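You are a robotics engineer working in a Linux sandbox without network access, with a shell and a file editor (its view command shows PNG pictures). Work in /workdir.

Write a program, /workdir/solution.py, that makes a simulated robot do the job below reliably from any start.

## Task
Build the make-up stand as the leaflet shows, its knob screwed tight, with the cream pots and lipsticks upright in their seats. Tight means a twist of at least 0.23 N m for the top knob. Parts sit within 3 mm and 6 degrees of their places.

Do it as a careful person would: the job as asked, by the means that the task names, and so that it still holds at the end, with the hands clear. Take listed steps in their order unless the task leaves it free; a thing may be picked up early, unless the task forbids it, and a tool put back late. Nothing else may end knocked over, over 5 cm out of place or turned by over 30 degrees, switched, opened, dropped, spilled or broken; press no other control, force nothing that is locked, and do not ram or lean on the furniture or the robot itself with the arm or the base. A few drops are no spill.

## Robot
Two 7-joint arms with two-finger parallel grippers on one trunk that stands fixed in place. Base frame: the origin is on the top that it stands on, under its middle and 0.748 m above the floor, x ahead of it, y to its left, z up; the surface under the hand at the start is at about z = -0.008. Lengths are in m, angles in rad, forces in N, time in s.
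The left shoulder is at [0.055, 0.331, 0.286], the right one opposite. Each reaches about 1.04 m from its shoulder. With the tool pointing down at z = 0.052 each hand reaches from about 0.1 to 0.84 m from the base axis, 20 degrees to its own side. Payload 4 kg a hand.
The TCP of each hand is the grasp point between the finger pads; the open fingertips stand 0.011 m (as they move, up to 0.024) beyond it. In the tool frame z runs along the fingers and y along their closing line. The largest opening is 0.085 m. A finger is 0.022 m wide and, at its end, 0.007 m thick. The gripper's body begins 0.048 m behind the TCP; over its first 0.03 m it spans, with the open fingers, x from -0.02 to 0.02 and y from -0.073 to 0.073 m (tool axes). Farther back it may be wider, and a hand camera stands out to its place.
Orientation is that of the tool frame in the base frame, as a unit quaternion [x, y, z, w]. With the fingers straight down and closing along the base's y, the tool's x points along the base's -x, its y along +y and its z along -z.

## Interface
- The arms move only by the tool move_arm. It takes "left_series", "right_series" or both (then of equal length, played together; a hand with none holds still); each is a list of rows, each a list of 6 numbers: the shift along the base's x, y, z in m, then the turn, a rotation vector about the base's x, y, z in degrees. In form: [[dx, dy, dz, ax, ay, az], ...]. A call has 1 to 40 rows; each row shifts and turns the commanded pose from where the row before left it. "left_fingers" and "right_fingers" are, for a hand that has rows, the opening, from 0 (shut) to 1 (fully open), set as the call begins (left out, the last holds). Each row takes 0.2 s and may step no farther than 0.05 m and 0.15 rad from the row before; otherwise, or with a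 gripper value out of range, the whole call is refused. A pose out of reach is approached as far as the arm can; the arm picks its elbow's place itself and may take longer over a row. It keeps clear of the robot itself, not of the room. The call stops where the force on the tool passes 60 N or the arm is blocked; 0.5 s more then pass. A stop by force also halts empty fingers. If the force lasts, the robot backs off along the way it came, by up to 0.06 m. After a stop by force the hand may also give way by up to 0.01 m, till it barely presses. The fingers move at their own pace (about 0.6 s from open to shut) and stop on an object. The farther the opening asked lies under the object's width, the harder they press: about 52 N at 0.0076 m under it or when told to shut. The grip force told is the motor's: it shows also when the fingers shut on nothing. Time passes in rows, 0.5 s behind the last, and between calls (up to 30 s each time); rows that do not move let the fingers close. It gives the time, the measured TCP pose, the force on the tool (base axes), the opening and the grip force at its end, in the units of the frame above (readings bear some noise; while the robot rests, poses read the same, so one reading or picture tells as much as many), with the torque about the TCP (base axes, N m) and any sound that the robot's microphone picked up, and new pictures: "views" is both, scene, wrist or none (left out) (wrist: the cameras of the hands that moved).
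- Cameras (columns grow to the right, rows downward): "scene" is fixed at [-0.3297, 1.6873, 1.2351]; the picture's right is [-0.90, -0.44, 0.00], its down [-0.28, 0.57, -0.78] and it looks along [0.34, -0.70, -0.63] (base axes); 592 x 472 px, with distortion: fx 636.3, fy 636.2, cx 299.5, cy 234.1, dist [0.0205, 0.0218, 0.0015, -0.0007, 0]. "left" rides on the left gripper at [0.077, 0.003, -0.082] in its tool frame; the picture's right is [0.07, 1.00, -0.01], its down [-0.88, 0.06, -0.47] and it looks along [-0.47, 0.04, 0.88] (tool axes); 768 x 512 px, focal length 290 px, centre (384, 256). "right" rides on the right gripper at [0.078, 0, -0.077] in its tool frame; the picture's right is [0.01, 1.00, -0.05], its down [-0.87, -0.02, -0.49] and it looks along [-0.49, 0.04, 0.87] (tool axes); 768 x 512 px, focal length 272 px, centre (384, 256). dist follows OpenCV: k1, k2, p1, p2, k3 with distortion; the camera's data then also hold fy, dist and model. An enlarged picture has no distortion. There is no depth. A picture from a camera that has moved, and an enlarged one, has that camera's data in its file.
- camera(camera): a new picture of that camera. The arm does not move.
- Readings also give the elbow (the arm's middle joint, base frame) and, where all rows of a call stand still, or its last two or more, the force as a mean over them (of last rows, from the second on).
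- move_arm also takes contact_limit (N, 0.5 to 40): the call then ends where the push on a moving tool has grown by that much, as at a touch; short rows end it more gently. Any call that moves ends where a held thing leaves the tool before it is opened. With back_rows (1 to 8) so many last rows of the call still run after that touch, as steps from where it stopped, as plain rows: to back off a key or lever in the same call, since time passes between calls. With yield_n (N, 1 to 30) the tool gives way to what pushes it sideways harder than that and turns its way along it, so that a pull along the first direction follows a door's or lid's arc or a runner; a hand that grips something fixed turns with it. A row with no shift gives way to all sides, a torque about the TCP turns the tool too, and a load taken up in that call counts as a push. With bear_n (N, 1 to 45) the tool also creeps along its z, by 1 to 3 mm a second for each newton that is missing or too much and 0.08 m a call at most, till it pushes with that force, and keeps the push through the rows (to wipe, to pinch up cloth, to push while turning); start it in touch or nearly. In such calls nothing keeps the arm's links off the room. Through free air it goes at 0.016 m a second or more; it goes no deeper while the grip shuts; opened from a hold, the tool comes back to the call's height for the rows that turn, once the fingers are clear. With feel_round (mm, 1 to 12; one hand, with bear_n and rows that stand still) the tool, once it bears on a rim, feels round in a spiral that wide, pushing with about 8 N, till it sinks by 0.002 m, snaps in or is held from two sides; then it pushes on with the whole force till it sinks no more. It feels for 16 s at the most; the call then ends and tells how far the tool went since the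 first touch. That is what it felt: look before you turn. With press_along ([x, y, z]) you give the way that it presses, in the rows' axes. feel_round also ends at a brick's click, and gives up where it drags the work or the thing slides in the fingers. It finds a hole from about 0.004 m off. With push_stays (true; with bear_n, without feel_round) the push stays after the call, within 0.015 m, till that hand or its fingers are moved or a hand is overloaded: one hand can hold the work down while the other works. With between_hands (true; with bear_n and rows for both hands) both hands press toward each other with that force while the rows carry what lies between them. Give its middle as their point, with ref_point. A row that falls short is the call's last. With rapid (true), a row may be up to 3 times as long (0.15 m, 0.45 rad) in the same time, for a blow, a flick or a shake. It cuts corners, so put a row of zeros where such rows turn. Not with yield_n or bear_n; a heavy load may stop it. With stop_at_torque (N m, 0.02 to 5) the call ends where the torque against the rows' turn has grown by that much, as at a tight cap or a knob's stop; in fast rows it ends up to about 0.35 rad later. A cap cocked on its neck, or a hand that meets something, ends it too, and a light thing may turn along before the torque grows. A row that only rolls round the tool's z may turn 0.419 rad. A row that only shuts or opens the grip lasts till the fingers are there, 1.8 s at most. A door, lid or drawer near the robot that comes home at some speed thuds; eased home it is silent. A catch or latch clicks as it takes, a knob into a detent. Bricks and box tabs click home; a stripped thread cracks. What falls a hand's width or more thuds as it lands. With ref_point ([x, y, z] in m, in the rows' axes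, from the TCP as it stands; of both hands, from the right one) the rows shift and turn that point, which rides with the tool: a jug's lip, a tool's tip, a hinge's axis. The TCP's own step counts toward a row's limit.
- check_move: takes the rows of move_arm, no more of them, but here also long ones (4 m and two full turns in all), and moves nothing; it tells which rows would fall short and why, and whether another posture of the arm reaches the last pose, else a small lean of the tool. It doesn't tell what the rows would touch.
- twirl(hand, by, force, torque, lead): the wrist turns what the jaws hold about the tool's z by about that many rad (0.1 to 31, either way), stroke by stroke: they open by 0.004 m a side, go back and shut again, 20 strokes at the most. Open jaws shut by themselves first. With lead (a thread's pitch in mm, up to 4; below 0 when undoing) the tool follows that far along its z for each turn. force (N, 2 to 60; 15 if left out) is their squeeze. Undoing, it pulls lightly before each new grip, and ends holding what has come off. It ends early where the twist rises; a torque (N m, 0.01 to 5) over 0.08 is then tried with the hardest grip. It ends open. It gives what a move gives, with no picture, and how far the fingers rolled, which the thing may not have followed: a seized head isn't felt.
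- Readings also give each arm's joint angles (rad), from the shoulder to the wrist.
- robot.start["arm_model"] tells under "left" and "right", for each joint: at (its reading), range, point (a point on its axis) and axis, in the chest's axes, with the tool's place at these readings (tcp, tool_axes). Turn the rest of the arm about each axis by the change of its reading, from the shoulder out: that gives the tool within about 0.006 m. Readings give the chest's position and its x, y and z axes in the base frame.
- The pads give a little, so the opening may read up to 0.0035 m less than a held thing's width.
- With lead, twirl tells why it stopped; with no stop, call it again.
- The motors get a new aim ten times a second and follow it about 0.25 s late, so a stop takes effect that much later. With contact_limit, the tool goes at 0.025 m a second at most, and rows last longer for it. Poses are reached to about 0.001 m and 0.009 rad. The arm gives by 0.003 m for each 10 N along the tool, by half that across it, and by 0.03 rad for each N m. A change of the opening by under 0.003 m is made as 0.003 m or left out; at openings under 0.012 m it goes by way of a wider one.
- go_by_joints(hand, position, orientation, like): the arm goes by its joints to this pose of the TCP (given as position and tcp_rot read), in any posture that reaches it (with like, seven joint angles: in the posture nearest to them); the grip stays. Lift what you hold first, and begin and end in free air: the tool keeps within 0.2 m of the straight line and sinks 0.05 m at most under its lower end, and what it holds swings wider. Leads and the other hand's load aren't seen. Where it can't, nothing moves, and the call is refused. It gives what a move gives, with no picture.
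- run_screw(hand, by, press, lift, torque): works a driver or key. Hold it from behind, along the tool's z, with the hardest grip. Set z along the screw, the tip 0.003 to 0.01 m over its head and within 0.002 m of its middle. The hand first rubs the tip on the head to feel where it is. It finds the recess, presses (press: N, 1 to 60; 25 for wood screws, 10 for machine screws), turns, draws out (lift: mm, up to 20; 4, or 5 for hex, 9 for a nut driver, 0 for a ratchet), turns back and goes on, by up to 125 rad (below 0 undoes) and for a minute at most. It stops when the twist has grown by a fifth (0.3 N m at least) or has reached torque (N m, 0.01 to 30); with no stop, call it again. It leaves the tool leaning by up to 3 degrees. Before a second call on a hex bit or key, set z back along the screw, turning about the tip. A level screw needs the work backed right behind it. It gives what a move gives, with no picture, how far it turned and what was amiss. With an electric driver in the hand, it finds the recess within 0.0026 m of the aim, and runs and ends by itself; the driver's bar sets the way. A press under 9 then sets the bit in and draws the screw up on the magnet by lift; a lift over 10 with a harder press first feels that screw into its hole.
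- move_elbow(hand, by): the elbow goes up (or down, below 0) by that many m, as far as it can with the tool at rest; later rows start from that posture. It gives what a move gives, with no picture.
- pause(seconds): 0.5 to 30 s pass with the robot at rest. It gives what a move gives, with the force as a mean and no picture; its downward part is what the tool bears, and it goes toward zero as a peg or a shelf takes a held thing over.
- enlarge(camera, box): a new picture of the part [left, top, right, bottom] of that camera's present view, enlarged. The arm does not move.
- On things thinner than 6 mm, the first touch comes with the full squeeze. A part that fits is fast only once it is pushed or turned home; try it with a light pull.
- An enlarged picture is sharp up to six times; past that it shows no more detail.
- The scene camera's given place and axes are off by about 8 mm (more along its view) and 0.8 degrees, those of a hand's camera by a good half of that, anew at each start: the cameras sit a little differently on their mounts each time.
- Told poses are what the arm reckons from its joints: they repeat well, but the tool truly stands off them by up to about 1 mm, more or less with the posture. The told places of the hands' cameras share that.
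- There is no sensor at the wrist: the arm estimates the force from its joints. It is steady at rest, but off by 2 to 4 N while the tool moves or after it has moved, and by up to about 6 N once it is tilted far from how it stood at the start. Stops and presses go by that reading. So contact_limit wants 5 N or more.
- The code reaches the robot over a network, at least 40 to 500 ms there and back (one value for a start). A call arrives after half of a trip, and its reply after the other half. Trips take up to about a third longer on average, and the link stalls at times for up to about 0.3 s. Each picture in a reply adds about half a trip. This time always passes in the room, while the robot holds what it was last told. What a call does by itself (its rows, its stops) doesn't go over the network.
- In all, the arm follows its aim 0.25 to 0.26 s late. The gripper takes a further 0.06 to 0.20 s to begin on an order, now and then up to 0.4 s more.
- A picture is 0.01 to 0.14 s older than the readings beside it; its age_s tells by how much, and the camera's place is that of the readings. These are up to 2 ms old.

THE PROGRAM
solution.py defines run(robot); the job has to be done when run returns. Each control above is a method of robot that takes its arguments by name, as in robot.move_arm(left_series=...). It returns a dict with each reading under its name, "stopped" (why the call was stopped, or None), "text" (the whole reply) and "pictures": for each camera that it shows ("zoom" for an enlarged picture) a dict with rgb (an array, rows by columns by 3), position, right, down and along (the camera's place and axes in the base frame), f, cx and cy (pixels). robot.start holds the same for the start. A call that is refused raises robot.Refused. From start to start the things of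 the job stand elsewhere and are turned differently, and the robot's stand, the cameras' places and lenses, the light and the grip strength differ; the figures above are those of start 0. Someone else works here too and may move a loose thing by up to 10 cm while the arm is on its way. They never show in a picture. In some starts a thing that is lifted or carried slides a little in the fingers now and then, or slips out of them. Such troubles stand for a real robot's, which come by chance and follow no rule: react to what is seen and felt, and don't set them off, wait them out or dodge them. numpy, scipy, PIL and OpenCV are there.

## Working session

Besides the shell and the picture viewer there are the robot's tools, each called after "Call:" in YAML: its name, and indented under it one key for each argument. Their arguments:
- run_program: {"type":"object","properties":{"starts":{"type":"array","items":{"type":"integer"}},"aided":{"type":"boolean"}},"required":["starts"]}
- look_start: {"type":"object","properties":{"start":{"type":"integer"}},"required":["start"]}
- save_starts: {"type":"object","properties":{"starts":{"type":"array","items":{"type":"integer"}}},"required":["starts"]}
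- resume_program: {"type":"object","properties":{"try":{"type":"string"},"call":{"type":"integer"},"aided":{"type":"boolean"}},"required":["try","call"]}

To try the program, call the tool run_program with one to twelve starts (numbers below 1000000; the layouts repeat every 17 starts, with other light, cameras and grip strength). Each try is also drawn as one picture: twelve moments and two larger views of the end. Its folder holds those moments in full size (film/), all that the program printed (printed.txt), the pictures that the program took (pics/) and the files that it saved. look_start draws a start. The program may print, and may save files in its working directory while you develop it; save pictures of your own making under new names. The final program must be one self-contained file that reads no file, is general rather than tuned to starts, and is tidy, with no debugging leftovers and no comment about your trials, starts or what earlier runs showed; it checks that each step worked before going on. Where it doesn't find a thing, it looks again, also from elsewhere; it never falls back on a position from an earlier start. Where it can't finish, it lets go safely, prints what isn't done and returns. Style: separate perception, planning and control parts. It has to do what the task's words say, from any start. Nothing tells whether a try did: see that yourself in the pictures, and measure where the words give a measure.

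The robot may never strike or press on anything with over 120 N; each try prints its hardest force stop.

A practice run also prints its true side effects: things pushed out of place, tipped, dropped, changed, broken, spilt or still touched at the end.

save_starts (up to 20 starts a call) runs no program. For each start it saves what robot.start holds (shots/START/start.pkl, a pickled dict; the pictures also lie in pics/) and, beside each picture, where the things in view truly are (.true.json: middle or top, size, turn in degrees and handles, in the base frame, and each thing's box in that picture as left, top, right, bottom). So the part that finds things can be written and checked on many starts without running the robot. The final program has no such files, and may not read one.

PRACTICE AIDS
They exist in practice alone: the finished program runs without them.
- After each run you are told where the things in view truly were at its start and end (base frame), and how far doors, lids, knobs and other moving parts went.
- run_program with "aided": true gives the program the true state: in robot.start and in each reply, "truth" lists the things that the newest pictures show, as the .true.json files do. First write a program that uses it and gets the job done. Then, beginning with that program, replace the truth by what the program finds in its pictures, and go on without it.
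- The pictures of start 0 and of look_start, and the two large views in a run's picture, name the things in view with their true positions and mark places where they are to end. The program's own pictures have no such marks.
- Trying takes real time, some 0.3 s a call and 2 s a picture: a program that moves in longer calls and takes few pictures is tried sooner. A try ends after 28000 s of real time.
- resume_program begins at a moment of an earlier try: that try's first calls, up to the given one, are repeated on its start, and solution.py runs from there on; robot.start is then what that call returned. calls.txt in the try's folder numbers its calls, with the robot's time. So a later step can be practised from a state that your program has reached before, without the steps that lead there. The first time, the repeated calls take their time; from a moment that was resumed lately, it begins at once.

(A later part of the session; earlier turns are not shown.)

View /tmp/m.png

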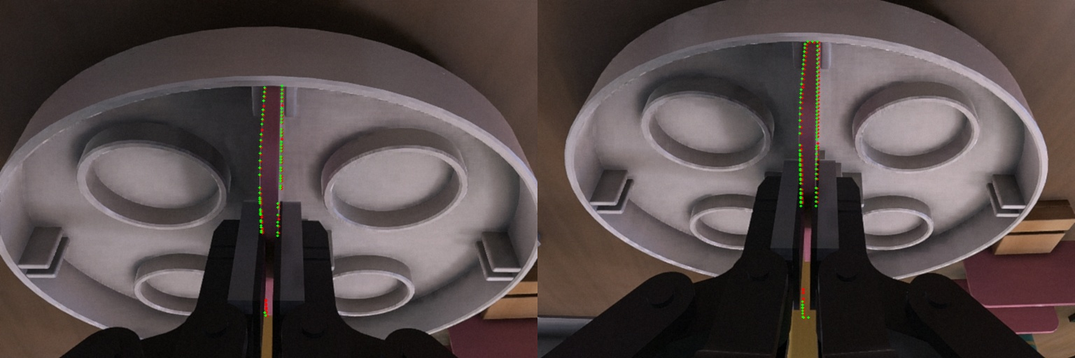

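```bash
cd /workdir && wc -l src/*.py && cat src/a_geom.py src/b_shapes.py
```

```text
   122 src/a_geom.py
   269 src/b_shapes.py
   193 src/c_fit.py
   327 src/d_find.py
    67 src/dd_close.py
   127 src/e_scene.py
    77 src/f_kin.py
   181 src/g_space.py
   276 src/h_plan.py
   181 src/i_arm.py
   183 src/j_scout.py
   224 src/k_handler.py
   130 src/l_job.py
  2357 total
"""Builds the make-up stand with a two-armed robot.

Parts of this file: geometry, the kit's shapes, perception, planning, control, and the job itself.
Lengths are in m and angles in rad. A pose is a 4 x 4 matrix.
"""
import contextlib
import copy
import functools
import itertools
import math
from collections import Counter, namedtuple

import cv2
import numpy as np
from scipy import ndimage
from scipy.optimize import least_squares, linear_sum_assignment
from scipy.spatial.transform import Rotation

# =====================================================================================
# Geometry
# =====================================================================================

MM = 1e-3
DEG = math.pi / 180
UP = np.array([0.0, 0.0, 1.0])


def rot(vector):
    """Rotation matrices of rotation vectors."""
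    return Rotation.from_rotvec(vector).as_matrix()


def rotvec(matrix):
    return Rotation.from_matrix(matrix).as_rotvec()


def rot_x(angle):
    return rot([angle, 0, 0])


def rot_y(angle):
    return rot([0, angle, 0])


def rot_z(angle):
    return rot([0, 0, angle])


def pose(position=(0, 0, 0), axes=None):
    result = np.eye(4)
    result[:3, 3] = position
    if axes is not None:
        result[:3, :3] = axes
    return result


def upright(x, y, z, yaw=0.0):
    return pose((x, y, z), rot_z(yaw))


def inverse(frame):
    return pose(-frame[:3, :3].T @ frame[:3, 3], frame[:3, :3].T)


def apply(frame, points):
    return np.asarray(points, float) @ frame[:3, :3].T + frame[:3, 3]


def shifted(frame, by):
    return pose(by) @ frame


def raised(frame, by):
    return shifted(frame, by * UP)


def yaw_of(frame):
    return math.atan2(frame[1, 0], frame[0, 0])


def tilt_of(frame):
    return math.acos(np.clip(frame[2, 2], -1, 1))


def wrap(angle, period=2 * math.pi):
    return (angle + period / 2) % period - period / 2


def heading(angle):
    return np.array([math.cos(angle), math.sin(angle), 0.0])


def norm(vectors):
    return np.linalg.norm(vectors, axis=-1)


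def unit(vectors):
    return vectors / np.maximum(norm(vectors), 1e-12)[..., None]


def difference(first, second):
    """The shift and the turn that lead from the second pose to the first, as six numbers."""
    return np.r_[first[:3, 3] - second[:3, 3], rotvec(first[:3, :3] @ second[:3, :3].T)]


def gap(first, second):
    """Distance and angle between two poses."""
    return norm(difference(first, second).reshape(2, 3))


def passes(points, eye, centre, radius):
    """Which of the lines from the points to the eye pass through a ball."""
    rays = points - eye
    share = np.clip(rays @ (centre - eye) / np.maximum((rays ** 2).sum(-1), 1e-12), 0, 1)
    return norm(eye + share[:, None] * rays - centre) < radius


def tool_axes(yaw, lean=0.0):
    """Fingers down, with the camera's side towards yaw; the wrist leans to that side by lean."""
    return rot_z(yaw) @ rot_y(lean) @ np.diag([1.0, -1.0, -1.0])


# =====================================================================================
# Shapes of the kit and of the hand
# =====================================================================================

class Solid:
    """An upright box or cylinder, perhaps with a bore of the same form and with rounded edges."""

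    def __init__(self, half, bottom, top, frame=None, bore=0.0, fillet=0.0):
        self.round = np.isscalar(half)
        self.half = np.array([half, half] if self.round else half, float)
        self.bottom, self.top, self.bore, self.fillet = bottom, top, bore, fillet
        self.frame = np.eye(4) if frame is None else frame
        self.corners = apply(self.frame, self._corners())

    def loop(self, height, half=None, count=64):
        """The outline at a height, anticlockwise, in the frame of the thing."""
        half = self.half if half is None else half
        angles = np.linspace(0, 2 * math.pi, count + 1)
        flat = np.c_[np.cos(angles), np.sin(angles)] if self.round else \
            np.array([[1, 1], [-1, 1], [-1, -1], [1, -1], [1, 1]])
        return apply(self.frame, np.c_[flat * half, np.full(len(flat), height)])

    def _corners(self):
        """Points whose convex hull is the solid."""
        rings = []
        for angle in np.linspace(0, math.pi / 2, 5 if self.fillet else 1):
            inset, drop = self.fillet * (1 - math.cos(angle)), self.fillet * (1 - math.sin(angle))
            rings += [self.loop(height, self.half - inset) for height in (self.top - drop, self.bottom + drop)]
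        return apply(inverse(self.frame), np.vstack(rings))

    def distance(self, points):
        """Signed distance of points that are given in the frame of the thing."""
        local = apply(inverse(self.frame), points)
        flat = norm(local[..., :2])[..., None] if self.round else np.abs(local[..., :2])
        side = flat - self.half[:flat.shape[-1]]
        if self.bore:
            side = np.maximum(side, self.bore - flat.max(-1, keepdims=True))
        over = np.concatenate([side, np.maximum(local[..., 2:] - self.top, self.bottom - local[..., 2:])], axis=-1)
        return norm(np.maximum(over, 0)) + np.minimum(over.max(-1), 0)

    def crossing(self, points, eye):
        """How far the lines from the points to the eye run through the solid."""
        back = inverse(self.frame)
        start = apply(back, points)
        ray = apply(back, eye) - start + 1e-12
        low, high = np.sort((np.array([[self.bottom], [self.top]]) - start[:, 2]) / ray[:, 2], axis=0)
        low, high = np.maximum(low, 0), np.minimum(high, 1)

        def inside(half):
            if self.round:
                a, b = (ray[:, :2] ** 2).sum(1), (ray[:, :2] * start[:, :2]).sum(1)
                root = np.sqrt(np.maximum(b ** 2 - a * ((start[:, :2] ** 2).sum(1) - half[0] ** 2), 0))
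                enter, leave = (-b - root) / a, (-b + root) / a
            else:
                first, second = (-half - start[:, :2]) / ray[:, :2], (half - start[:, :2]) / ray[:, :2]
                enter, leave = np.minimum(first, second).max(1), np.maximum(first, second).min(1)
            return np.maximum(np.minimum(leave, high) - np.maximum(enter, low), 0)

        return (inside(self.half) - (inside(np.full(2, self.bore)) if self.bore else 0)) * norm(ray)


OUTLINE, BRIGHT_INSIDE, CREASE = range(3)


class Shape:
    """A part with its origin in the middle of its underside.

    outlined are the solids whose silhouettes show. lines are (points, style) of further edges, with
    the top face on their left. patch are the corners of what shows its colour. symmetry is the number
    of like places round z, 0 for a round part. tipped are the turns in which it may come to lie.
    """

    def __init__(self, colour, symmetry, outlined, others=(), lines=(), patch=None, tipped=()):
        self.colour, self.symmetry = colour, symmetry
        self.outlined, self.solids, self.lines = list(outlined), [*outlined, *others], list(lines)
        self.corners = np.vstack([solid.corners for solid in self.solids])
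        self.patch = self.solids[0].corners if patch is None else patch
        self.height = self.corners[:, 2].max()
        self.radius = norm(self.corners[:, :2]).max()
        self.half = self.corners[:, :2].max(0)
        self.bound = norm(self.corners - UP * self.height / 2).max()
        inside = np.mgrid[-0.8:0.8:7j, -0.8:0.8:7j, 0.05:0.9:6j].reshape(3, -1).T * [*self.half, self.height]
        self.core = inside[self.distance(inside) < 0]
        self.rests = [pose(-axes[:, 2] * [1, 1, 0] * self.height / 2 - UP * (self.corners @ axes[2]).min(), axes)
                      for axes in (np.eye(3), *tipped)]

    def distance(self, points):
        return np.min([solid.distance(points) for solid in self.solids], axis=0)


ON_SIDE, ON_FACE, ON_HEAD = rot_y(math.pi / 2), rot_x(math.pi / 2), rot_y(math.pi)

# Sizes in mm that several parts share.
FOOT_TOP, POST_TOP, STUD_TOP = 17.0, 150.0, 166.7
TIER_FLOOR, TIER_WALL, HUB_HALF, HUB_TOP, BORE_HALF, SLEEVE_TOP = 4.0, 3.1, 12.9, 30.0, 7.5, 75.0
DISC_RADII = {"large tier": 100.0, "small tier": 75.0, "foot": 75.0}


def tier_shape(u, radius, rim_top, seat_at, seat_bore, seat_top):
    """A tier, with the poses of what stands in its slots and seats."""
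    inside, slot_half, guide = radius - TIER_WALL, 2.47, 2.85
    quarters = np.arange(4) * math.pi / 2
    seats = [pose(heading(turn + math.pi / 4) * seat_at * u, rot_z(turn + math.pi / 4)) for turn in quarters]
    tubes = [Solid(radius * u, 0, rim_top * u, bore=inside * u),
             Solid((HUB_HALF * u, HUB_HALF * u), 0, HUB_TOP * u, bore=BORE_HALF * u),
             *(Solid((seat_bore + 2.9) * u, 0, seat_top * u, seat, seat_bore * u) for seat in seats)]
    guides = []
    for turn, side, middle in itertools.product(quarters, (-1, 1), (HUB_HALF + 4.8, inside - 4.8)):
        frame = upright(0, 0, 0, turn) @ pose((middle * u, side * (slot_half + guide / 2) * u, 0))
        guides.append(Solid((4.8 * u, guide / 2 * u), 0, (rim_top - 0.55) * u, frame))
    lines = [solid.loop(solid.top) for solid in tubes]
    lines += [solid.loop(solid.top, solid.bore)[::-1] for solid in tubes]
    lines += [solid.loop(solid.top)[i:i + 2] for solid in guides for i in (0, 2)]
    shape = Shape("white", 4, [], [*tubes, *guides, Solid(radius * u, 0, TIER_FLOOR * u)],
                  [(line, BRIGHT_INSIDE) for line in lines])
    shape.seats = [raised(seat, TIER_FLOOR * u) for seat in seats]
    shape.slots = [upright(0, 0, TIER_FLOOR * u, turn) @ pose(((HUB_HALF + inside) / 2 * u, 0, 0)) for turn in quarters]
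    return shape


def foot_shape(u):
    stud = Solid(3.97 * u, (POST_TOP - 5) * u, STUD_TOP * u, fillet=0.85 * u)
    return Shape("white or gold", 4, [Solid(DISC_RADII["foot"] * u, 0, FOOT_TOP * u, fillet=2 * u),
                                      Solid((6.55 * u, 6.55 * u), FOOT_TOP * u, POST_TOP * u, fillet=0.5 * u), stud],
                 lines=[(stud.loop(stud.top, 3.1 * u), BRIGHT_INSIDE)])


def divider_shape(u, half, height):
    thick, corner = 1.92, 9.7
    plate = Solid((half * u, thick * u), 0, height * u)
    bend = np.linspace(0, math.pi / 2, 7)
    side = np.r_[[[half, 0]], np.c_[half - corner * (1 - np.cos(bend)), height - corner * (1 - np.sin(bend))]]
    plate.corners = np.array([[x * i, thick * j, z] for x, z in side for i in (-1, 1) for j in (-1, 1)]) * u
    top = plate.loop(plate.top, plate.half - [corner * u, 0])
    return Shape("pink", 2, [plate], lines=[(top[i:i + 2], CREASE) for i in (0, 2)], tipped=[ON_FACE])


def sleeve_shape(u):
    tube = Solid((10.9 * u, 10.9 * u), 0, SLEEVE_TOP * u, bore=BORE_HALF * u)
    return Shape("pink", 4, [tube], lines=[(tube.loop(tube.top, tube.bore)[::-1], BRIGHT_INSIDE)], tipped=[ON_SIDE])


def pot_shape(u):
    jar, band = Solid(21 * u, 0, 38 * u, fillet=2.2 * u), Solid(21.2 * u, 25.3 * u, 27.9 * u)
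    return Shape("teal", 0, [jar], [band], [(band.loop(height), OUTLINE) for height in (band.bottom, band.top)],
                 patch=Solid(21.2 * u, 20 * u, jar.top).corners, tipped=[ON_SIDE])


def lipstick_shape(u):
    case, cap = Solid(9.95 * u, 0, 72 * u, fillet=1.7 * u), Solid(9.95 * u, 24.4 * u, 72 * u)
    return Shape("red", 0, [case], lines=[(cap.loop(cap.bottom), OUTLINE), (cap.loop(cap.top, 9.1 * u), CREASE)],
                 patch=cap.corners, tipped=[ON_SIDE])


def knob_shape(u):
    return Shape("gold", 0, [Solid(15.65 * u, 17.1 * u, 33.1 * u, fillet=3 * u), Solid(10.4 * u, 0, 21 * u)],
                 tipped=[ON_SIDE, ON_HEAD])


def kit_shapes(scale):
    """The parts' shapes. Their sizes above are in mm, and scale is how much larger this kit is."""
    u = scale * MM
    return {"foot": foot_shape(u),
            "large tier": tier_shape(u, DISC_RADII["large tier"], rim_top=21.6, seat_at=57.95, seat_bore=21.95, seat_top=11.45),
            "small tier": tier_shape(u, DISC_RADII["small tier"], rim_top=19.6, seat_at=47, seat_bore=10.75, seat_top=19.5),
            "long divider": divider_shape(u, half=41.25, height=41.8),
            "short divider": divider_shape(u, half=28.9, height=34),
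            "sleeve": sleeve_shape(u), "pot": pot_shape(u), "lipstick": lipstick_shape(u), "knob": knob_shape(u),
            "rack": Shape("table", 2, [Solid((23 * u, 24 * u), 0, 16 * u)])}


class Thing:
    """A part at a pose."""

    def __init__(self, kind, shape, frame):
        self.kind, self.shape, self.pose = kind, shape, frame

    @property
    def middle(self):
        return apply(self.pose, UP * self.shape.height / 2)

    @property
    def corners(self):
        return apply(self.pose, self.shape.corners)

    def at(self, frame):
        return Thing(self.kind, self.shape, frame)

    def distance(self, points):
        return self.shape.distance(apply(inverse(self.pose), points))

    def hides(self, points, eye, owners=None):
        """Which points it hides from the eye. A point is not hidden by the solid that owns it."""
        hidden = np.zeros(len(points), bool)
        if not passes(points, eye, self.middle, self.shape.bound).any():
            return hidden
        back = inverse(self.pose)
        points, eye = apply(back, points), apply(back, eye)
        for index, solid in enumerate(self.shape.solids):
            hidden |= (solid.crossing(points, eye) > 0.8 * MM) & (owners != index)
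        return hidden


def turned(thing, degrees):
    """The thing turned round the vertical through its middle by each of some angles."""
    return [thing.at(pose(thing.middle, rot_z(turn * DEG)) @ shifted(thing.pose, -thing.middle)) for turn in degrees]


def finger_reach(width):
    """How far the fingertips stand beyond the TCP at an opening."""
    return math.sqrt(0.0575 ** 2 - (width / 2 - 0.0057) ** 2) - 0.033


@functools.lru_cache(64)
def hand_shape(width, pad=0.0):
    """What a hand's camera sees of the gripper at an opening, in the tool's frame and thickened by pad."""
    def block(half_x, inner, outer, back, front, side, lean=0.0):
        frame = pose((0, side * (inner + outer) / 2, (back + front) / 2), rot_x(side * lean))
        half_z = (front - back) / 2 / math.cos(lean) + pad
        return Solid((half_x + pad, (outer - inner) / 2 + pad), -half_z, half_z, frame)

    half, tip = width / 2, finger_reach(width)
    solids = [Solid(0.038 + pad, -0.14, -0.1), block(0.02, -0.042, 0.042, -0.1, -0.06, 1),
              block(0.017, -0.022, 0.022, -0.07, -0.047, 1)]
    for side in (-1, 1):
        solids += [block(0.011, half, half + 0.007, tip - 0.0375, tip, side),
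                   block(0.008, half + 0.003, half + 0.013, tip - 0.04, tip - 0.006, side),
                   block(0.014, half + 0.003, half + 0.031, tip - 0.057, tip - 0.037, side)]
        lean = math.atan2(0.0057 - half, tip + 0.033)
        solids += [block(0.0195, half / 2 + 0.003, half / 2 + 0.017, -0.078, tip - 0.038, side, lean),
                   block(0.014, half / 2 + 0.017, half / 2 + 0.05, -0.085, tip - 0.05, side, lean + 0.45)]
    return Shape("black", 1, [], solids)


def packed(low, high, radius):
    """Balls, as rows of x, y, z and radius, that cover a box."""
    low, high = np.sort([low, high], axis=0)
    inset = np.minimum(0.8 * radius, (high - low) / 2)
    rows = [np.linspace(a, b, math.ceil((b - a) / (1.2 * radius) - 1e-6) + 1) for a, b in zip(low + inset, high - inset)]
    return np.array([(*centre, radius) for centre in itertools.product(*rows)])


@functools.lru_cache(64)
def hand_balls(width):
    """The hand with its camera and wrist at an opening, as balls in the tool's frame."""
    half, tip = width / 2, finger_reach(width)
    links = 0.062 + 0.33 * half
    finger = np.vstack([packed((-0.011, half, tip - 0.007), (0.011, half + 0.007, tip), 0.004),
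                        packed((-0.011, half, tip - 0.04), (0.011, half + 0.013, tip - 0.006), 0.007),
                        packed((-0.014, half + 0.003, tip - 0.06), (0.014, half + 0.031, tip - 0.037), 0.013),
                        packed((-0.02, 0.022, -0.08), (0.02, links, tip - 0.056), 0.018)])
    return np.vstack([finger, finger * [1, -1, 1, 1],
                      packed((-0.02, -0.022, -0.07), (0.02, 0.022, -0.048), 0.014),
                      packed((-0.02, -0.045, -0.1), (0.02, 0.045, -0.065), 0.025),
                      packed((-0.055, -0.017, -0.119), (-0.031, 0.017, -0.082), 0.015),
                      packed((0.065, -0.021, -0.114), (0.098, 0.021, -0.083), 0.016),
                      packed((0.03, -0.045, -0.163), (0.082, 0.045, -0.12), 0.027),
                      [(0, 0, z, radius) for z, radius in zip(np.linspace(-0.125, -0.31, 6), np.linspace(0.044, 0.06, 6))]])


def thing_balls(thing):
    """Balls that cover a thing."""
    shape = thing.shape
    radius = max(min(*shape.half, shape.height / 2, 0.015), 0.006) * 1.25
    balls = packed((*-shape.half, 0), (*shape.half, shape.height), radius)
    balls = balls[shape.distance(balls[:, :3]) < radius]
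    return np.c_[apply(thing.pose, balls[:, :3]), balls[:, 3]]
```

```bash
cd /workdir && cat src/c_fit.py
```

```text
# =====================================================================================
# Perception: pictures, and fitting shapes to their edges
# =====================================================================================

def told_camera(picture):
    return pose(picture["position"], rot(rotvec(np.c_[picture["right"], picture["down"], picture["along"]])))


class View:
    """A picture with the pose of its camera. screens are the robot's own parts, which may hide things."""

    def __init__(self, picture, correction=np.eye(4), screens=()):
        self.told = told_camera(picture)
        self.camera, self.screens, self.masks = self.told @ correction, list(screens), {}
        self.focal, self.centre = picture["f"], np.array([picture["cx"], picture["cy"]]) - 0.5
        self.size = np.array(picture["rgb"].shape[1::-1])
        self.rgb = picture["rgb"]
        self.enlarged = self.focal > 0.5 * self.size[0]
        self.colours = cv2.GaussianBlur(np.float32(picture["rgb"]), (0, 0), 0.8)
        self.levels = cv2.GaussianBlur(cv2.pyrDown(cv2.pyrDown(self.colours)), (0, 0), 1.4) + 10

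    @property
    def eye(self):
        return self.camera[:3, 3]

    def project(self, points):
        local = apply(inverse(self.camera), points)
        return self.centre + self.focal * local[..., :2] / np.maximum(local[..., 2:], 1e-3)

    def on_level(self, pixels, height):
        """Where the rays through the pixels reach a height."""
        flat = (np.asarray(pixels) - self.centre) / self.focal
        rays = np.concatenate([flat, np.ones_like(flat[..., :1])], axis=-1) @ self.camera[:3, :3].T
        return self.eye + rays * (height - self.eye[2]) / np.minimum(rays[..., 2:], -1e-3)

    def shows(self, pixels, border=3):
        return ((pixels >= border) & (pixels < self.size - 1 - border)).all(-1)

    def pixel_size(self, point):
        return max(apply(inverse(self.camera), point)[2], 0.02) / self.focal

    def laid_flat(self, image, corner, step, cells):
        """The image as a level grid shows it. Its first index counts steps along x from the corner."""
        lens = np.array([[self.focal, 0, self.centre[0]], [0, self.focal, self.centre[1]], [0, 0, 1]])
        matrix = lens @ self.camera[:3, :3].T @ np.c_[[0, step, 0], [step, 0, 0], corner - self.eye]
        flat = cv2.warpPerspective(image, matrix, tuple(cells[::-1]), flags=cv2.INTER_NEAREST | cv2.WARP_INVERSE_MAP)
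        rows, columns = np.ogrid[:cells[0], :cells[1]]
        return flat * (matrix[2, 0] * columns > -matrix[2, 1] * rows - matrix[2, 2])

    def stencil(self, points):
        """The pixels that the convex hull of the points covers."""
        image = np.zeros(self.size[::-1], np.uint8)
        hull = cv2.convexHull(np.int32(np.clip(self.project(points), -1e4, 1e4).round()))
        return cv2.fillConvexPoly(image, hull, 1) > 0


def sample(image, pixels):
    """Values of an image between its pixels."""
    flat = np.float32(pixels).reshape(-1, 2)
    padded = np.zeros((-(-max(len(flat), 1) // 1024) * 1024, 2), np.float32)
    padded[:len(flat)] = np.clip(flat, -1e4, 1e4)
    values = cv2.remap(image, padded.reshape(-1, 1024, 2), None, cv2.INTER_LINEAR, borderMode=cv2.BORDER_REPLICATE)
    return values.reshape(len(padded), -1)[:len(flat)].reshape(np.shape(pixels)[:-1] + image.shape[2:])


class Edges:
    """Points on the edges of a thing that a view should show, with their outward normals in it."""

    def __init__(self, thing, view, others=(), spacing=1.5 * MM):
        lines = []
        for index, solid in enumerate(thing.shape.outlined):
            flat = np.float32(view.project(apply(thing.pose, solid.corners)))
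            hull = cv2.convexHull(flat, clockwise=True, returnPoints=False).ravel()
            lines.append((solid.corners[np.r_[hull, hull[0]]], OUTLINE, index))
        lines += [(line, style, -1) for line, style in thing.shape.lines]
        parts = []
        for line, style, owner in lines:
            run = np.r_[0, np.cumsum(norm(np.diff(line, axis=0)))]
            count = max(int(run[-1] / spacing), 1)
            places = (np.arange(count) + 0.5) * run[-1] / count
            piece = np.searchsorted(run, places) - 1
            along = unit(line[piece + 1] - line[piece])
            parts.append(np.c_[line[piece] + along * (places - run[piece])[:, None], along,
                               np.full(count, style), np.full(count, owner)])
        table = np.vstack(parts)
        points = apply(thing.pose, table[:, :3])
        pixels = view.project(points)
        unshortened = norm(np.cross(unit(points - view.eye), table[:, 3:6] @ thing.pose[:3, :3].T))
        seen = np.diff(np.cumsum(np.minimum(unshortened + 0.1, 1)).astype(int), prepend=0) > 0
        seen &= view.shows(pixels) & ~thing.hides(points, view.eye, table[:, 7])
        for other in (*others, *view.screens):
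            seen[seen] = ~other.hides(points[seen], view.eye)
        table, pixels = table[seen], pixels[seen]
        along = unit(view.project(apply(thing.pose, table[:, :3] + 0.1 * MM * table[:, 3:6])) - pixels)
        self.view, self.local, self.styles, self.owners = view, table[:, :3], table[:, 6], table[:, 7]
        self.normals = np.c_[-along[:, 1], along[:, 0]]
        self.pixel = view.pixel_size(points[seen].mean(0) if seen.any() else thing.middle)

    def strengths(self, pixels):
        """How strongly the picture changes across the edges, at pixels given as (edge, any, 2)."""
        normals = self.normals[:, None]
        view = self.view
        change = sample(view.colours, pixels - normals) - sample(view.colours, pixels + normals)
        red, green, blue = np.moveaxis(change / sample(view.levels, pixels / 4), -1, 0)
        colour, light = np.hypot(red - green, blue - green), (red + green + blue) / 3
        styles = self.styles[:, None]
        return np.where(styles == BRIGHT_INSIDE, np.maximum(light, 0),
                        np.hypot(colour, light * np.where(styles == CREASE, 1.0, 0.5)))

    def nearest(self, frame, reach):
        """The edges in the picture near those of the thing at a pose: their pixels and their weights."""
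        pixels = self.view.project(apply(frame, self.local))
        reach = max(reach / self.pixel, 2.0)
        steps = np.arange(-math.ceil(reach) - 1, math.ceil(reach) + 2)
        across = pixels[:, None] + steps[:, None] * self.normals[:, None]
        along = self.normals[:, None, ::-1] * [1, -1]
        profile = np.mean([self.strengths(across + shift * along) for shift in (-1.5, 0, 1.5)], axis=0)
        before, here, after = profile[:, :-2], profile[:, 1:-1], profile[:, 2:]
        merit = ((here >= before) & (here > after)) * np.sqrt(here) * np.exp(-(steps[1:-1] / reach) ** 2)
        rows, best = np.arange(len(pixels)), merit.argmax(1)
        before, here, after = before[rows, best], here[rows, best], after[rows, best]
        offsets = steps[1:-1][best] + np.clip(0.5 * (after - before) / (2 * here - before - after + 1e-9), -1, 1)
        rise = here - np.percentile(profile, 20, axis=1)
        return pixels + offsets[:, None] * self.normals, np.clip((rise - 0.012) / 0.03, 0, 1) * (merit[rows, best] > 0)


class Fit:
    """The pose at which a thing's edges meet those in some views.

    doubt holds the standard deviations of the thing's given pose, three shifts and three turns along
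    axes. quality is the share of its edges that the pictures show where the fitted pose has them, and
    weakest is that share among the edges of the worst direction.
    """

    def __init__(self, thing, views, doubt, others=(), reach=3 * MM, axes=np.eye(3), start=None, spacing=1.5 * MM):
        frame = thing.pose if start is None else start
        pivot = UP * thing.shape.height / 2
        both = np.kron(np.eye(2), axes)
        prior = both @ np.diag(1 / np.square(doubt)) @ both.T
        for window in np.geomspace(reach, 0.6 * MM, 5 if reach > 1.5 * MM else 2):
            edges = [Edges(thing.at(frame), view, others, spacing) for view in views]
            edges = [each for each in edges if len(each.local)]
            found = [each.nearest(frame, window) for each in edges]
            for _ in range(4):
                middle = apply(frame, pivot)
                away = np.r_[middle - thing.middle, rotvec(frame[:3, :3] @ thing.pose[:3, :3].T)]
                normal, right = prior.copy(), -prior @ away
                for each, (pixels, weights) in zip(edges, found):
                    misses, slopes = self._misses(each, frame, pixels, middle)
                    noise = max(0.5, 0.25 * MM / each.pixel)
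                    weights = weights / (1 + (misses / max(0.3 * window / each.pixel, 0.7)) ** 2) ** 2 / noise ** 2
                    normal += slopes.T @ (slopes * weights[:, None])
                    right += slopes.T @ (misses * weights)
                step = np.linalg.solve(normal, right)
                frame = pose(middle + step[:3], rot(step[3:])) @ shifted(frame, -middle)
        self.pose = frame
        self.doubt = np.sqrt(np.diag(np.linalg.inv(normal)))
        hits = [weights * (np.abs(self._misses(each, frame, pixels, middle)[0]) < max(1.2, 0.35 * MM / each.pixel))
                for each, (pixels, weights) in zip(edges, found)]
        self.count = sum(map(len, hits))
        self.quality = self.weakest = sum(map(np.sum, hits)) / max(self.count, 15)
        for each, hit in zip(edges, hits):
            facing = (each.normals @ np.array([heading(turn * 15 * DEG)[:2] for turn in range(12)]).T) ** 8
            self.weakest = min(self.weakest, ((hit @ facing + 1) / (facing.sum(0) + 1)).min())

    @staticmethod
    def _misses(edges, frame, pixels, middle):
        """How far the found edges lie from the thing's, in pixels, and how a change of pose moves these."""
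        view = edges.view
        points = apply(frame, edges.local)
        local = apply(inverse(view.camera), points)
        flat = local[:, :2] / local[:, 2:]
        slope = np.c_[edges.normals, -(edges.normals * flat).sum(1)] * view.focal / local[:, 2:] @ view.camera[:3, :3].T
        misses = ((pixels - view.centre - view.focal * flat) * edges.normals).sum(1)
        return misses, np.c_[slope, np.cross(points - middle, slope)]


def slide(things, view, others, reach, plane=np.eye(3, 2)):
    """That of the things which meets most edges when it is shifted in a plane by up to reach, so shifted."""
    best, best_score = things[0], 0.0
    for thing in things:
        edges = Edges(thing, view, others, max(thing.shape.radius / 16, 2 * MM))
        if len(edges.local) < 8:
            continue
        steps = np.linspace(-reach, reach, 2 * int(np.clip(reach / (edges.pixel * 1.5), 1, 16)) + 1)
        shifts = np.array(list(itertools.product(steps, steps))) @ plane.T
        pixels = view.project(apply(thing.pose, edges.local)[:, None] + shifts)
        scores = (np.minimum(edges.strengths(pixels), 0.12) * view.shows(pixels)).mean(0)
        if scores.max() > best_score:
            best, best_score = thing.at(shifted(thing.pose, shifts[scores.argmax()])), scores.max()
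    return best
```

```bash
cd /workdir && cat src/d_find.py
```

```text
# =====================================================================================
# Perception: colours, and finding parts on the table
# =====================================================================================

def chroma(colours):
    """Logarithms of red and of blue over green, which light and shade hardly change."""
    logs = np.log(colours + 4)
    return logs[..., ::2] - logs[..., 1:2]


def commonest(values, width):
    """The middle of the densest cluster of two-dimensional values."""
    counts, first, second = np.histogram2d(*values.T, bins=150, range=[[-1.5, 1.5]] * 2)
    i, j = np.unravel_index(ndimage.gaussian_filter(counts, width / 0.02).argmax(), counts.shape)
    return np.median(values[norm(values - [first[i], second[j]]) < 3 * width + 0.02], axis=0)


class Palette:
    """How white things and the bare table look to a camera, learnt from pairs of a wide and an enlarged view.

    Enlarged views have a colour cast of their own.
    """

    def __init__(self, pairs, level):
        wide, close = pairs[0]
        pixels = np.mgrid[0.02:1:0.005, 0.02:1:0.005].T * close.size
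        near, far = (cv2.blur(sample(view.colours, spots), (5, 5)).reshape(-1, 3)
                     for view, spots in ((close, pixels), (wide, wide.project(close.on_level(pixels, level)))))
        lit = (near.min(1) > 20) & (np.maximum(near, far).max(1) < 245)
        terms = np.c_[chroma(near[lit]), np.ones(lit.sum())]
        self.cast = np.linalg.solve(terms.T @ terms + 5 * np.eye(3), terms.T @ (chroma(near[lit]) - chroma(far[lit])))
        spots = np.mgrid[0.1:0.8:0.01, -0.8:0.9:0.01, level:level + 1].reshape(3, -1).T
        colours, bright = [], []
        for view, _ in pairs:
            pixels = view.project(spots)
            colours.append(sample(view.colours, pixels[view.shows(pixels)]))
            bright.append(colours[-1].min(1) > np.percentile(colours[-1].min(1), 85))
        colours, bright = np.vstack(colours), np.concatenate(bright)
        self.white = commonest(chroma(colours[bright]), 0.02)
        tints = chroma(colours[colours.max(1) > 45]) - self.white
        self.table = commonest(tints[tints[:, 0] - tints[:, 1] > 0.1], 0.04)

    def masks(self, view):
        """For each colour, the pixels that have it."""
        tints = chroma(view.colours)
        tints = np.float32(tints - self.white - view.enlarged * (tints @ self.cast[:2] + self.cast[2]))
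        red, blue = tints[..., 0], tints[..., 1]
        along, across = np.moveaxis(tints @ np.float32([unit(self.table), unit(self.table)[::-1] * [-1, 1]]).T, -1, 0)
        strength = along / norm(self.table)
        wooden = (strength > 0.5) & (strength < 1.6) & (np.abs(across) < 0.05 + 0.09 * along)
        light = np.log(view.colours.sum(-1) + 12)
        shrunk = [cv2.resize(np.float32(image), None, fx=1 / 8, fy=1 / 8, interpolation=cv2.INTER_AREA)
                  for image in (light * wooden, wooden)]
        total, share = (cv2.GaussianBlur(image, (0, 0), 8) for image in shrunk)
        lighter = light - cv2.resize(total / np.maximum(share, 1e-6), tuple(view.size))
        redder = red + blue - self.table.sum()
        masks = {"table": wooden & (lighter < 0.3) & (lighter > -0.9),
                 "white": (np.hypot(red, blue) < 0.14) & (strength < 0.5),
                 "teal": red < -0.18,
                 "red": (red > 0.55) & (redder > 0.3),
                 "pink": (red > 0.16) & (red < 0.9) & (blue > -0.12) & (redder > 0.14) & (across > 0.06),
                 "gold": (blue - red < -0.15) & (blue < -0.12) & (red > -0.12) & (red < 0.45) & (~wooden | (lighter > 0.3))}
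        masks["white or gold"] = cv2.morphologyEx(np.uint8(masks["white"] | masks["gold"]), cv2.MORPH_CLOSE, np.ones((7, 7), np.uint8))
        return {colour: cv2.morphologyEx(np.uint8(mask), cv2.MORPH_OPEN, np.ones((3, 3), np.uint8))
                for colour, mask in masks.items()}


def blobs(view, mask, height, core):
    """The patches of a mask below the camera, as if they lay at a height, where they are wider than twice core.

    Yields the middle, the direction, half the length and half the width of each.
    """
    reach, step = 0.8 * (view.eye[2] - height), max(MM, core / 20)
    corner, cells = np.r_[view.eye[:2] - reach, height], max(int(2 * reach / step), 3)
    flat = np.pad(view.laid_flat(mask, corner, step, (cells, cells))[1:-1, 1:-1], 1)
    outlines = cv2.findContours(flat, cv2.RETR_LIST, cv2.CHAIN_APPROX_SIMPLE)[0]
    for outline in outlines:
        if cv2.contourArea(outline) * step ** 2 < (4 * core) ** 2:
            cv2.fillPoly(flat, [outline], 1)
    depth = cv2.distanceTransform(flat, cv2.DIST_L2, 5) * step
    labels, _ = ndimage.label(depth > core)
    for number, window in enumerate(ndimage.find_objects(labels), 1):
        inside = labels[window] == number
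        points = (np.argwhere(inside) + [window[0].start, window[1].start]) * step + corner[:2]
        spread = points - points.mean(0)
        along = np.linalg.eigh(spread.T @ spread)[1][:, 1]
        yield (np.r_[points.mean(0), height], math.atan2(along[1], along[0]), np.ptp(spread @ along) / 2 + core,
               depth[window][inside].max())


def guesses(kind, shape, view, level):
    """Rough poses of a part, standing or lying on a level, that would explain patches of its colour."""
    for rest in shape.rests:
        patch = apply(rest, shape.patch)
        centre, (long, wide, high) = (patch.max(0) + patch.min(0)) / 2, np.ptp(patch, axis=0) / 2
        least, most = min(long, wide), max(long, wide)
        for middle, direction, length, width in blobs(view, view.masks[shape.colour], level + centre[2], 0.6 * least):
            smear = high * np.abs((middle - view.eye) @ rot_z(direction)) / (view.eye[2] - middle[2]) + 4 * MM
            if 0.75 * most < length < 1.1 * math.hypot(long, wide) + smear[0] and 0.75 * least < width < 1.2 * least + smear[1]:
                if rest is not shape.rests[0]:
                    turns = np.arange(0, 360, 180 if most > 1.6 * least else 20)
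                elif shape.symmetry == 4:
                    turns = np.arange(0, 90, 5 if shape.radius > 0.05 else 10)
                else:
                    turns = np.zeros(1)
                yield [Thing(kind, shape, upright(*middle, direction + turn) @ shifted(rest, -centre)) for turn in turns * DEG]


def colour_share(thing, view):
    """How much of the thing shows in its own colour."""
    pixels = view.masks[thing.shape.colour][view.stencil(apply(thing.pose, thing.shape.patch))]
    return pixels.mean() if len(pixels) else 0.0


def in_sight(points, view, others=()):
    """Which of the points a view shows."""
    seen = view.shows(view.project(points))
    for other in (*view.screens, *others):
        seen &= ~other.hides(points, view.eye)
    return seen


def may_sit_askew(thing):
    """Dividers do so in their racks, and so may whatever does not stand upright."""
    return "divider" in thing.kind or tilt_of(thing.pose) > 0.1


def loose_doubt(thing, shift):
    """How far a part on the table may be from its pose."""
    if may_sit_askew(thing):
        return [shift, shift, 0.004, 0.1, 0.1, 0.1]
    return [shift, shift, 0.0007, 0.004, 0.004, 0.1]


def overlap(first, second):
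    """Whether two things claim the same room, or nearly so if they have the same colour."""
    least = 7 * MM if first.shape.colour == second.shape.colour else 0
    return norm(first.middle - second.middle) < first.shape.bound + second.shape.bound and any(
        one.distance(apply(other.pose, other.shape.core)).min() < least for one, other in ((first, second), (second, first)))


class Survey:
    """Views from above, and the parts that two or more of them agree on.

    wanted tells how many of each kind are sought, and known are the things whose places are sure.
    """

    def __init__(self, shapes, level, wanted, known):
        self.shapes, self.level, self.wanted, self.known = shapes, level, wanted, known
        self.views, self.hints, self.single, self.sightings = [], [], [], []

    def add(self, view):
        """Takes hints from a view. If it is enlarged, they are fitted to it, and then to the other views."""
        self.views.append(view)
        sure = self.known + [thing for score, thing in self.sightings if score > 0.9]
        for kind in self.wanted:
            for options in guesses(kind, self.shapes[kind], view, self.level):
                self.hints.append(options[0])
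                if view.enlarged and not any(overlap(thing, options[0]) for thing in sure):
                    thing = slide(options, view, (), 4 * MM)
                    fit = Fit(thing, [view], loose_doubt(thing, 0.003), spacing=max(2 * MM, thing.shape.radius / 20))
                    if fit.quality > 0.55:
                        self.single.append(thing.at(fit.pose))
        for thing in list(self.single):
            witnesses = self._witnesses(thing)
            if len(witnesses) > 1:
                self.single.remove(thing)
                self.sightings.append(self._appraise(thing, witnesses, sure))

    def _witnesses(self, thing):
        """The three sharpest views that show the thing, each from another place."""
        chosen = []
        for view in sorted(self.views, key=lambda view: view.pixel_size(thing.middle) * norm(view.eye - thing.middle)):
            if len(chosen) < 3 and all(norm(view.eye - other.eye) > 0.04 for other in chosen) and \
                    in_sight(thing.corners[::7], view).mean() > 0.8 and colour_share(thing, view) > 0.35:
                chosen.append(view)
        return chosen

    @staticmethod
    def _appraise(thing, views, others):
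        """A score for how well the views show the thing's edges and its colour, and the thing fitted to them.

        Round parts are glossy and get an allowance for the edges that this costs them.
        """
        spacing = max(1.5 * MM, thing.shape.radius / 25)
        thing = thing.at(Fit(thing, views, loose_doubt(thing, 0.003), others, spacing=spacing).pose)
        fits = [Fit(thing, [view], [0.001] * 3 + [0.003] * 3, others, 1.2 * MM, spacing=spacing) for view in views]
        edges = np.mean(sorted(0.7 * fit.quality + 0.3 * fit.weakest for fit in fits)[-2:])
        colour = min(max(colour_share(thing, view) for view in views) / 0.7, 1)
        return edges * colour + 0.1 * (not thing.shape.symmetry) - 0.12 * (tilt_of(thing.pose) > 0.5), thing

    def parts(self, least):
        """The best sightings of what is wanted, down to a least score."""
        kept = []
        for score, thing in sorted(self.sightings, key=lambda sighting: -sighting[0]):
            if score > least and sum(other.kind == thing.kind for other in kept) < self.wanted[thing.kind] and \
                    not any(overlap(thing, other) for other in self.known + kept):
                kept.append(thing)
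        return kept

    def open_questions(self):
        """Where parts have been seen only from aside, where hints of those that lack lie, and how many these are."""
        found = self.parts(0.7)
        lacking = self.wanted - Counter(thing.kind for thing in found)
        aside = [thing.middle for thing in found if min(norm((view.eye - thing.middle)[:2]) for view in self.views) > 0.17]
        hints = [hint.middle for hint in self.hints if hint.kind in lacking and
                 not any(overlap(hint, thing) for thing in self.known + found)]
        return aside, hints, lacking


def discs_in(view, level):
    """The tiers and the foot as far as a view shows them, each with the size that the kit seems to have."""
    for middle, _, length, width in blobs(view, view.masks["white or gold"], level + 0.018, 0.045):
        for kind, radius in DISC_RADII.items():
            scale = width / (radius * MM)
            if abs(scale - 1) < 0.14 and length < 1.25 * width:
                disc = Thing(kind, kit_shapes(scale)[kind], upright(*middle[:2], level))
                disc = slide(turned(disc, range(0, 90, 5)), view, (), 5 * MM)
                fit = Fit(disc, [view], [0.01] * 3 + [0.01, 0.01, 0.1], reach=4 * MM, spacing=3 * MM)
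                if fit.quality > 0.75:
                    yield disc.at(fit.pose), scale
                    break


class Calibration:
    """How the cameras sit on the hands, the kit's size and the table's height, from views of tiers at rest."""

    NOISE = np.repeat([0.3 * MM, 0.002], 3)

    def __init__(self, scale):
        self.scale, self.corrections, self.targets, self.sightings, self.misses = scale, {}, {}, [], {}

    def begin(self, hand, tier):
        self.sightings = [each for each in self.sightings if each[0] != hand]
        self.corrections[hand], self.targets[hand] = np.eye(4), tier.pose

    def add(self, hand, view, frame):
        """Takes in the pose at which a view shows the hand's tier, and solves anew."""
        seen = inverse(view.camera) @ frame
        self.sightings.append((hand, view.told, seen[:3, 3] / self.scale, seen[:3, :3]))

        def misses(values):
            self.scale, rows = values[0], values[1:].reshape(-1, 10)
            for name, row in zip(self.targets, rows):
                self.corrections[name], self.targets[name] = pose(row[:3], rot(row[3:6])), upright(*row[6:])
            errors = [difference(told @ self.corrections[name] @ pose(place * self.scale, axes), self.targets[name])
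                      for name, told, place, axes in self.sightings] / self.NOISE
            self.misses[hand] = np.sqrt(np.mean(errors[[each[0] == hand for each in self.sightings]] ** 2))
            return np.r_[errors.ravel(), rows[:, :6].ravel() / 0.006, rows[:, 8] / 0.01, (self.scale - 1) / 0.1]

        start = [np.r_[np.zeros(6), target[:3, 3], yaw_of(target)] for target in self.targets.values()]
        misses(least_squares(misses, np.r_[self.scale, np.ravel(start)], loss="soft_l1", f_scale=2, x_scale=1e-3).x)

    @property
    def level(self):
        return np.mean([target[2, 3] for target in self.targets.values()])

    @classmethod
    def most_telling(cls, cameras, target, count):
        """The indices of those camera poses whose views of a target settle the unknowns best."""
        gains = []
        for camera in cameras:
            axes, ray = camera[:3, :3], target - camera[:3, 3]
            slopes = np.block([[axes, np.cross(axes.T, ray).T, ray[:, None], np.eye(3, 4)],
                               [np.zeros((3, 3)), axes, np.zeros((3, 4)), UP[:, None]]]) / cls.NOISE[:, None]
            gains.append(slopes.T @ slopes)
        known, chosen = np.eye(11) / 0.02 ** 2, []
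        for _ in range(min(count, len(gains))):
            worth = np.linalg.slogdet(known + gains)[1]
            worth[chosen] = -np.inf
            chosen.append(worth.argmax())
            known = known + gains[chosen[-1]]
        return chosen


class Room:
    """How tall unknown things may be at each spot: every sight line to the bare table lowers that."""

    CORNER, STEP, CELLS = np.array([-0.5, -1.2]), 0.004, (400, 600)
    HEIGHTS = np.r_[0:0.1:0.008, 0.104:0.361:0.016]

    def __init__(self, level, free):
        """free are places that are known not to lie behind a wall."""
        self.level, self.changes = level, 0
        self.tops = np.full(self.CELLS, self.HEIGHTS[-1], np.float32)
        self.border = cv2.convexHull(np.float32(free)[:, :2].copy())

    def carve(self, view):
        _, labels, sizes, _ = cv2.connectedComponentsWithStats(cv2.erode(view.masks["table"], np.ones((3, 3), np.uint8)))
        bare = np.uint8((labels > 0) & (sizes[labels, cv2.CC_STAT_AREA] > 2000))
        for height in self.HEIGHTS[::-1]:
            seen = view.laid_flat(bare, np.r_[self.CORNER, self.level + height], self.STEP, self.CELLS)
            self.tops[(seen > 0) & (self.tops > height)] = height
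        spots = np.argwhere(cv2.morphologyEx(seen, cv2.MORPH_OPEN, np.ones((7, 7), np.uint8))) * self.STEP + self.CORNER
        spots = spots[norm(spots - view.eye[:2]) < 1.5 * view.eye[2]]
        self.border = cv2.convexHull(np.float32(np.r_[self.border[:, 0], spots]))
        self.changes += 1

    def explain(self, corners):
        """Takes a known thing out of the unknown."""
        fill(self.tops, (corners[:, :2] - self.CORNER) / self.STEP, 0, rim=2)
        self.changes += 1

    def vantage_points(self, things):
        """Spots beyond what seems tall next to the things, from above which it may prove to be low."""
        tall = cv2.morphologyEx(np.uint8(self.heights() > 0.15), cv2.MORPH_OPEN, np.ones((2, 2), np.uint8))
        tall = np.argwhere(tall) * self.STEP + self.CORNER
        for thing in things:
            ways = tall - thing.middle[:2]
            way = ways[norm(ways).argmin()]
            if norm(way) < (0.3 if thing.kind == "foot" else 0.13):
                yield thing.middle[:2] + way + 0.18 * unit(way)

    def heights(self):
        """The heights over the table, with a wall wherever no table has been seen."""
        inside = fill(np.zeros(self.CELLS, np.uint8), (self.border[:, 0] - self.CORNER) / self.STEP, 1)
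        return np.where(inside > 0, self.tops, np.float32(2))


def fill(grid, cells, value, rim=0):
    """Sets the convex hull of some cells of a grid, and a rim round it, to a value."""
    hull = cv2.convexHull(np.int32((cells[:, ::-1] * 16).round()))
    if rim:
        cv2.polylines(grid, [hull], True, value, 2 * rim + 1, shift=4)
    return cv2.fillConvexPoly(grid, hull, value, shift=4)
```

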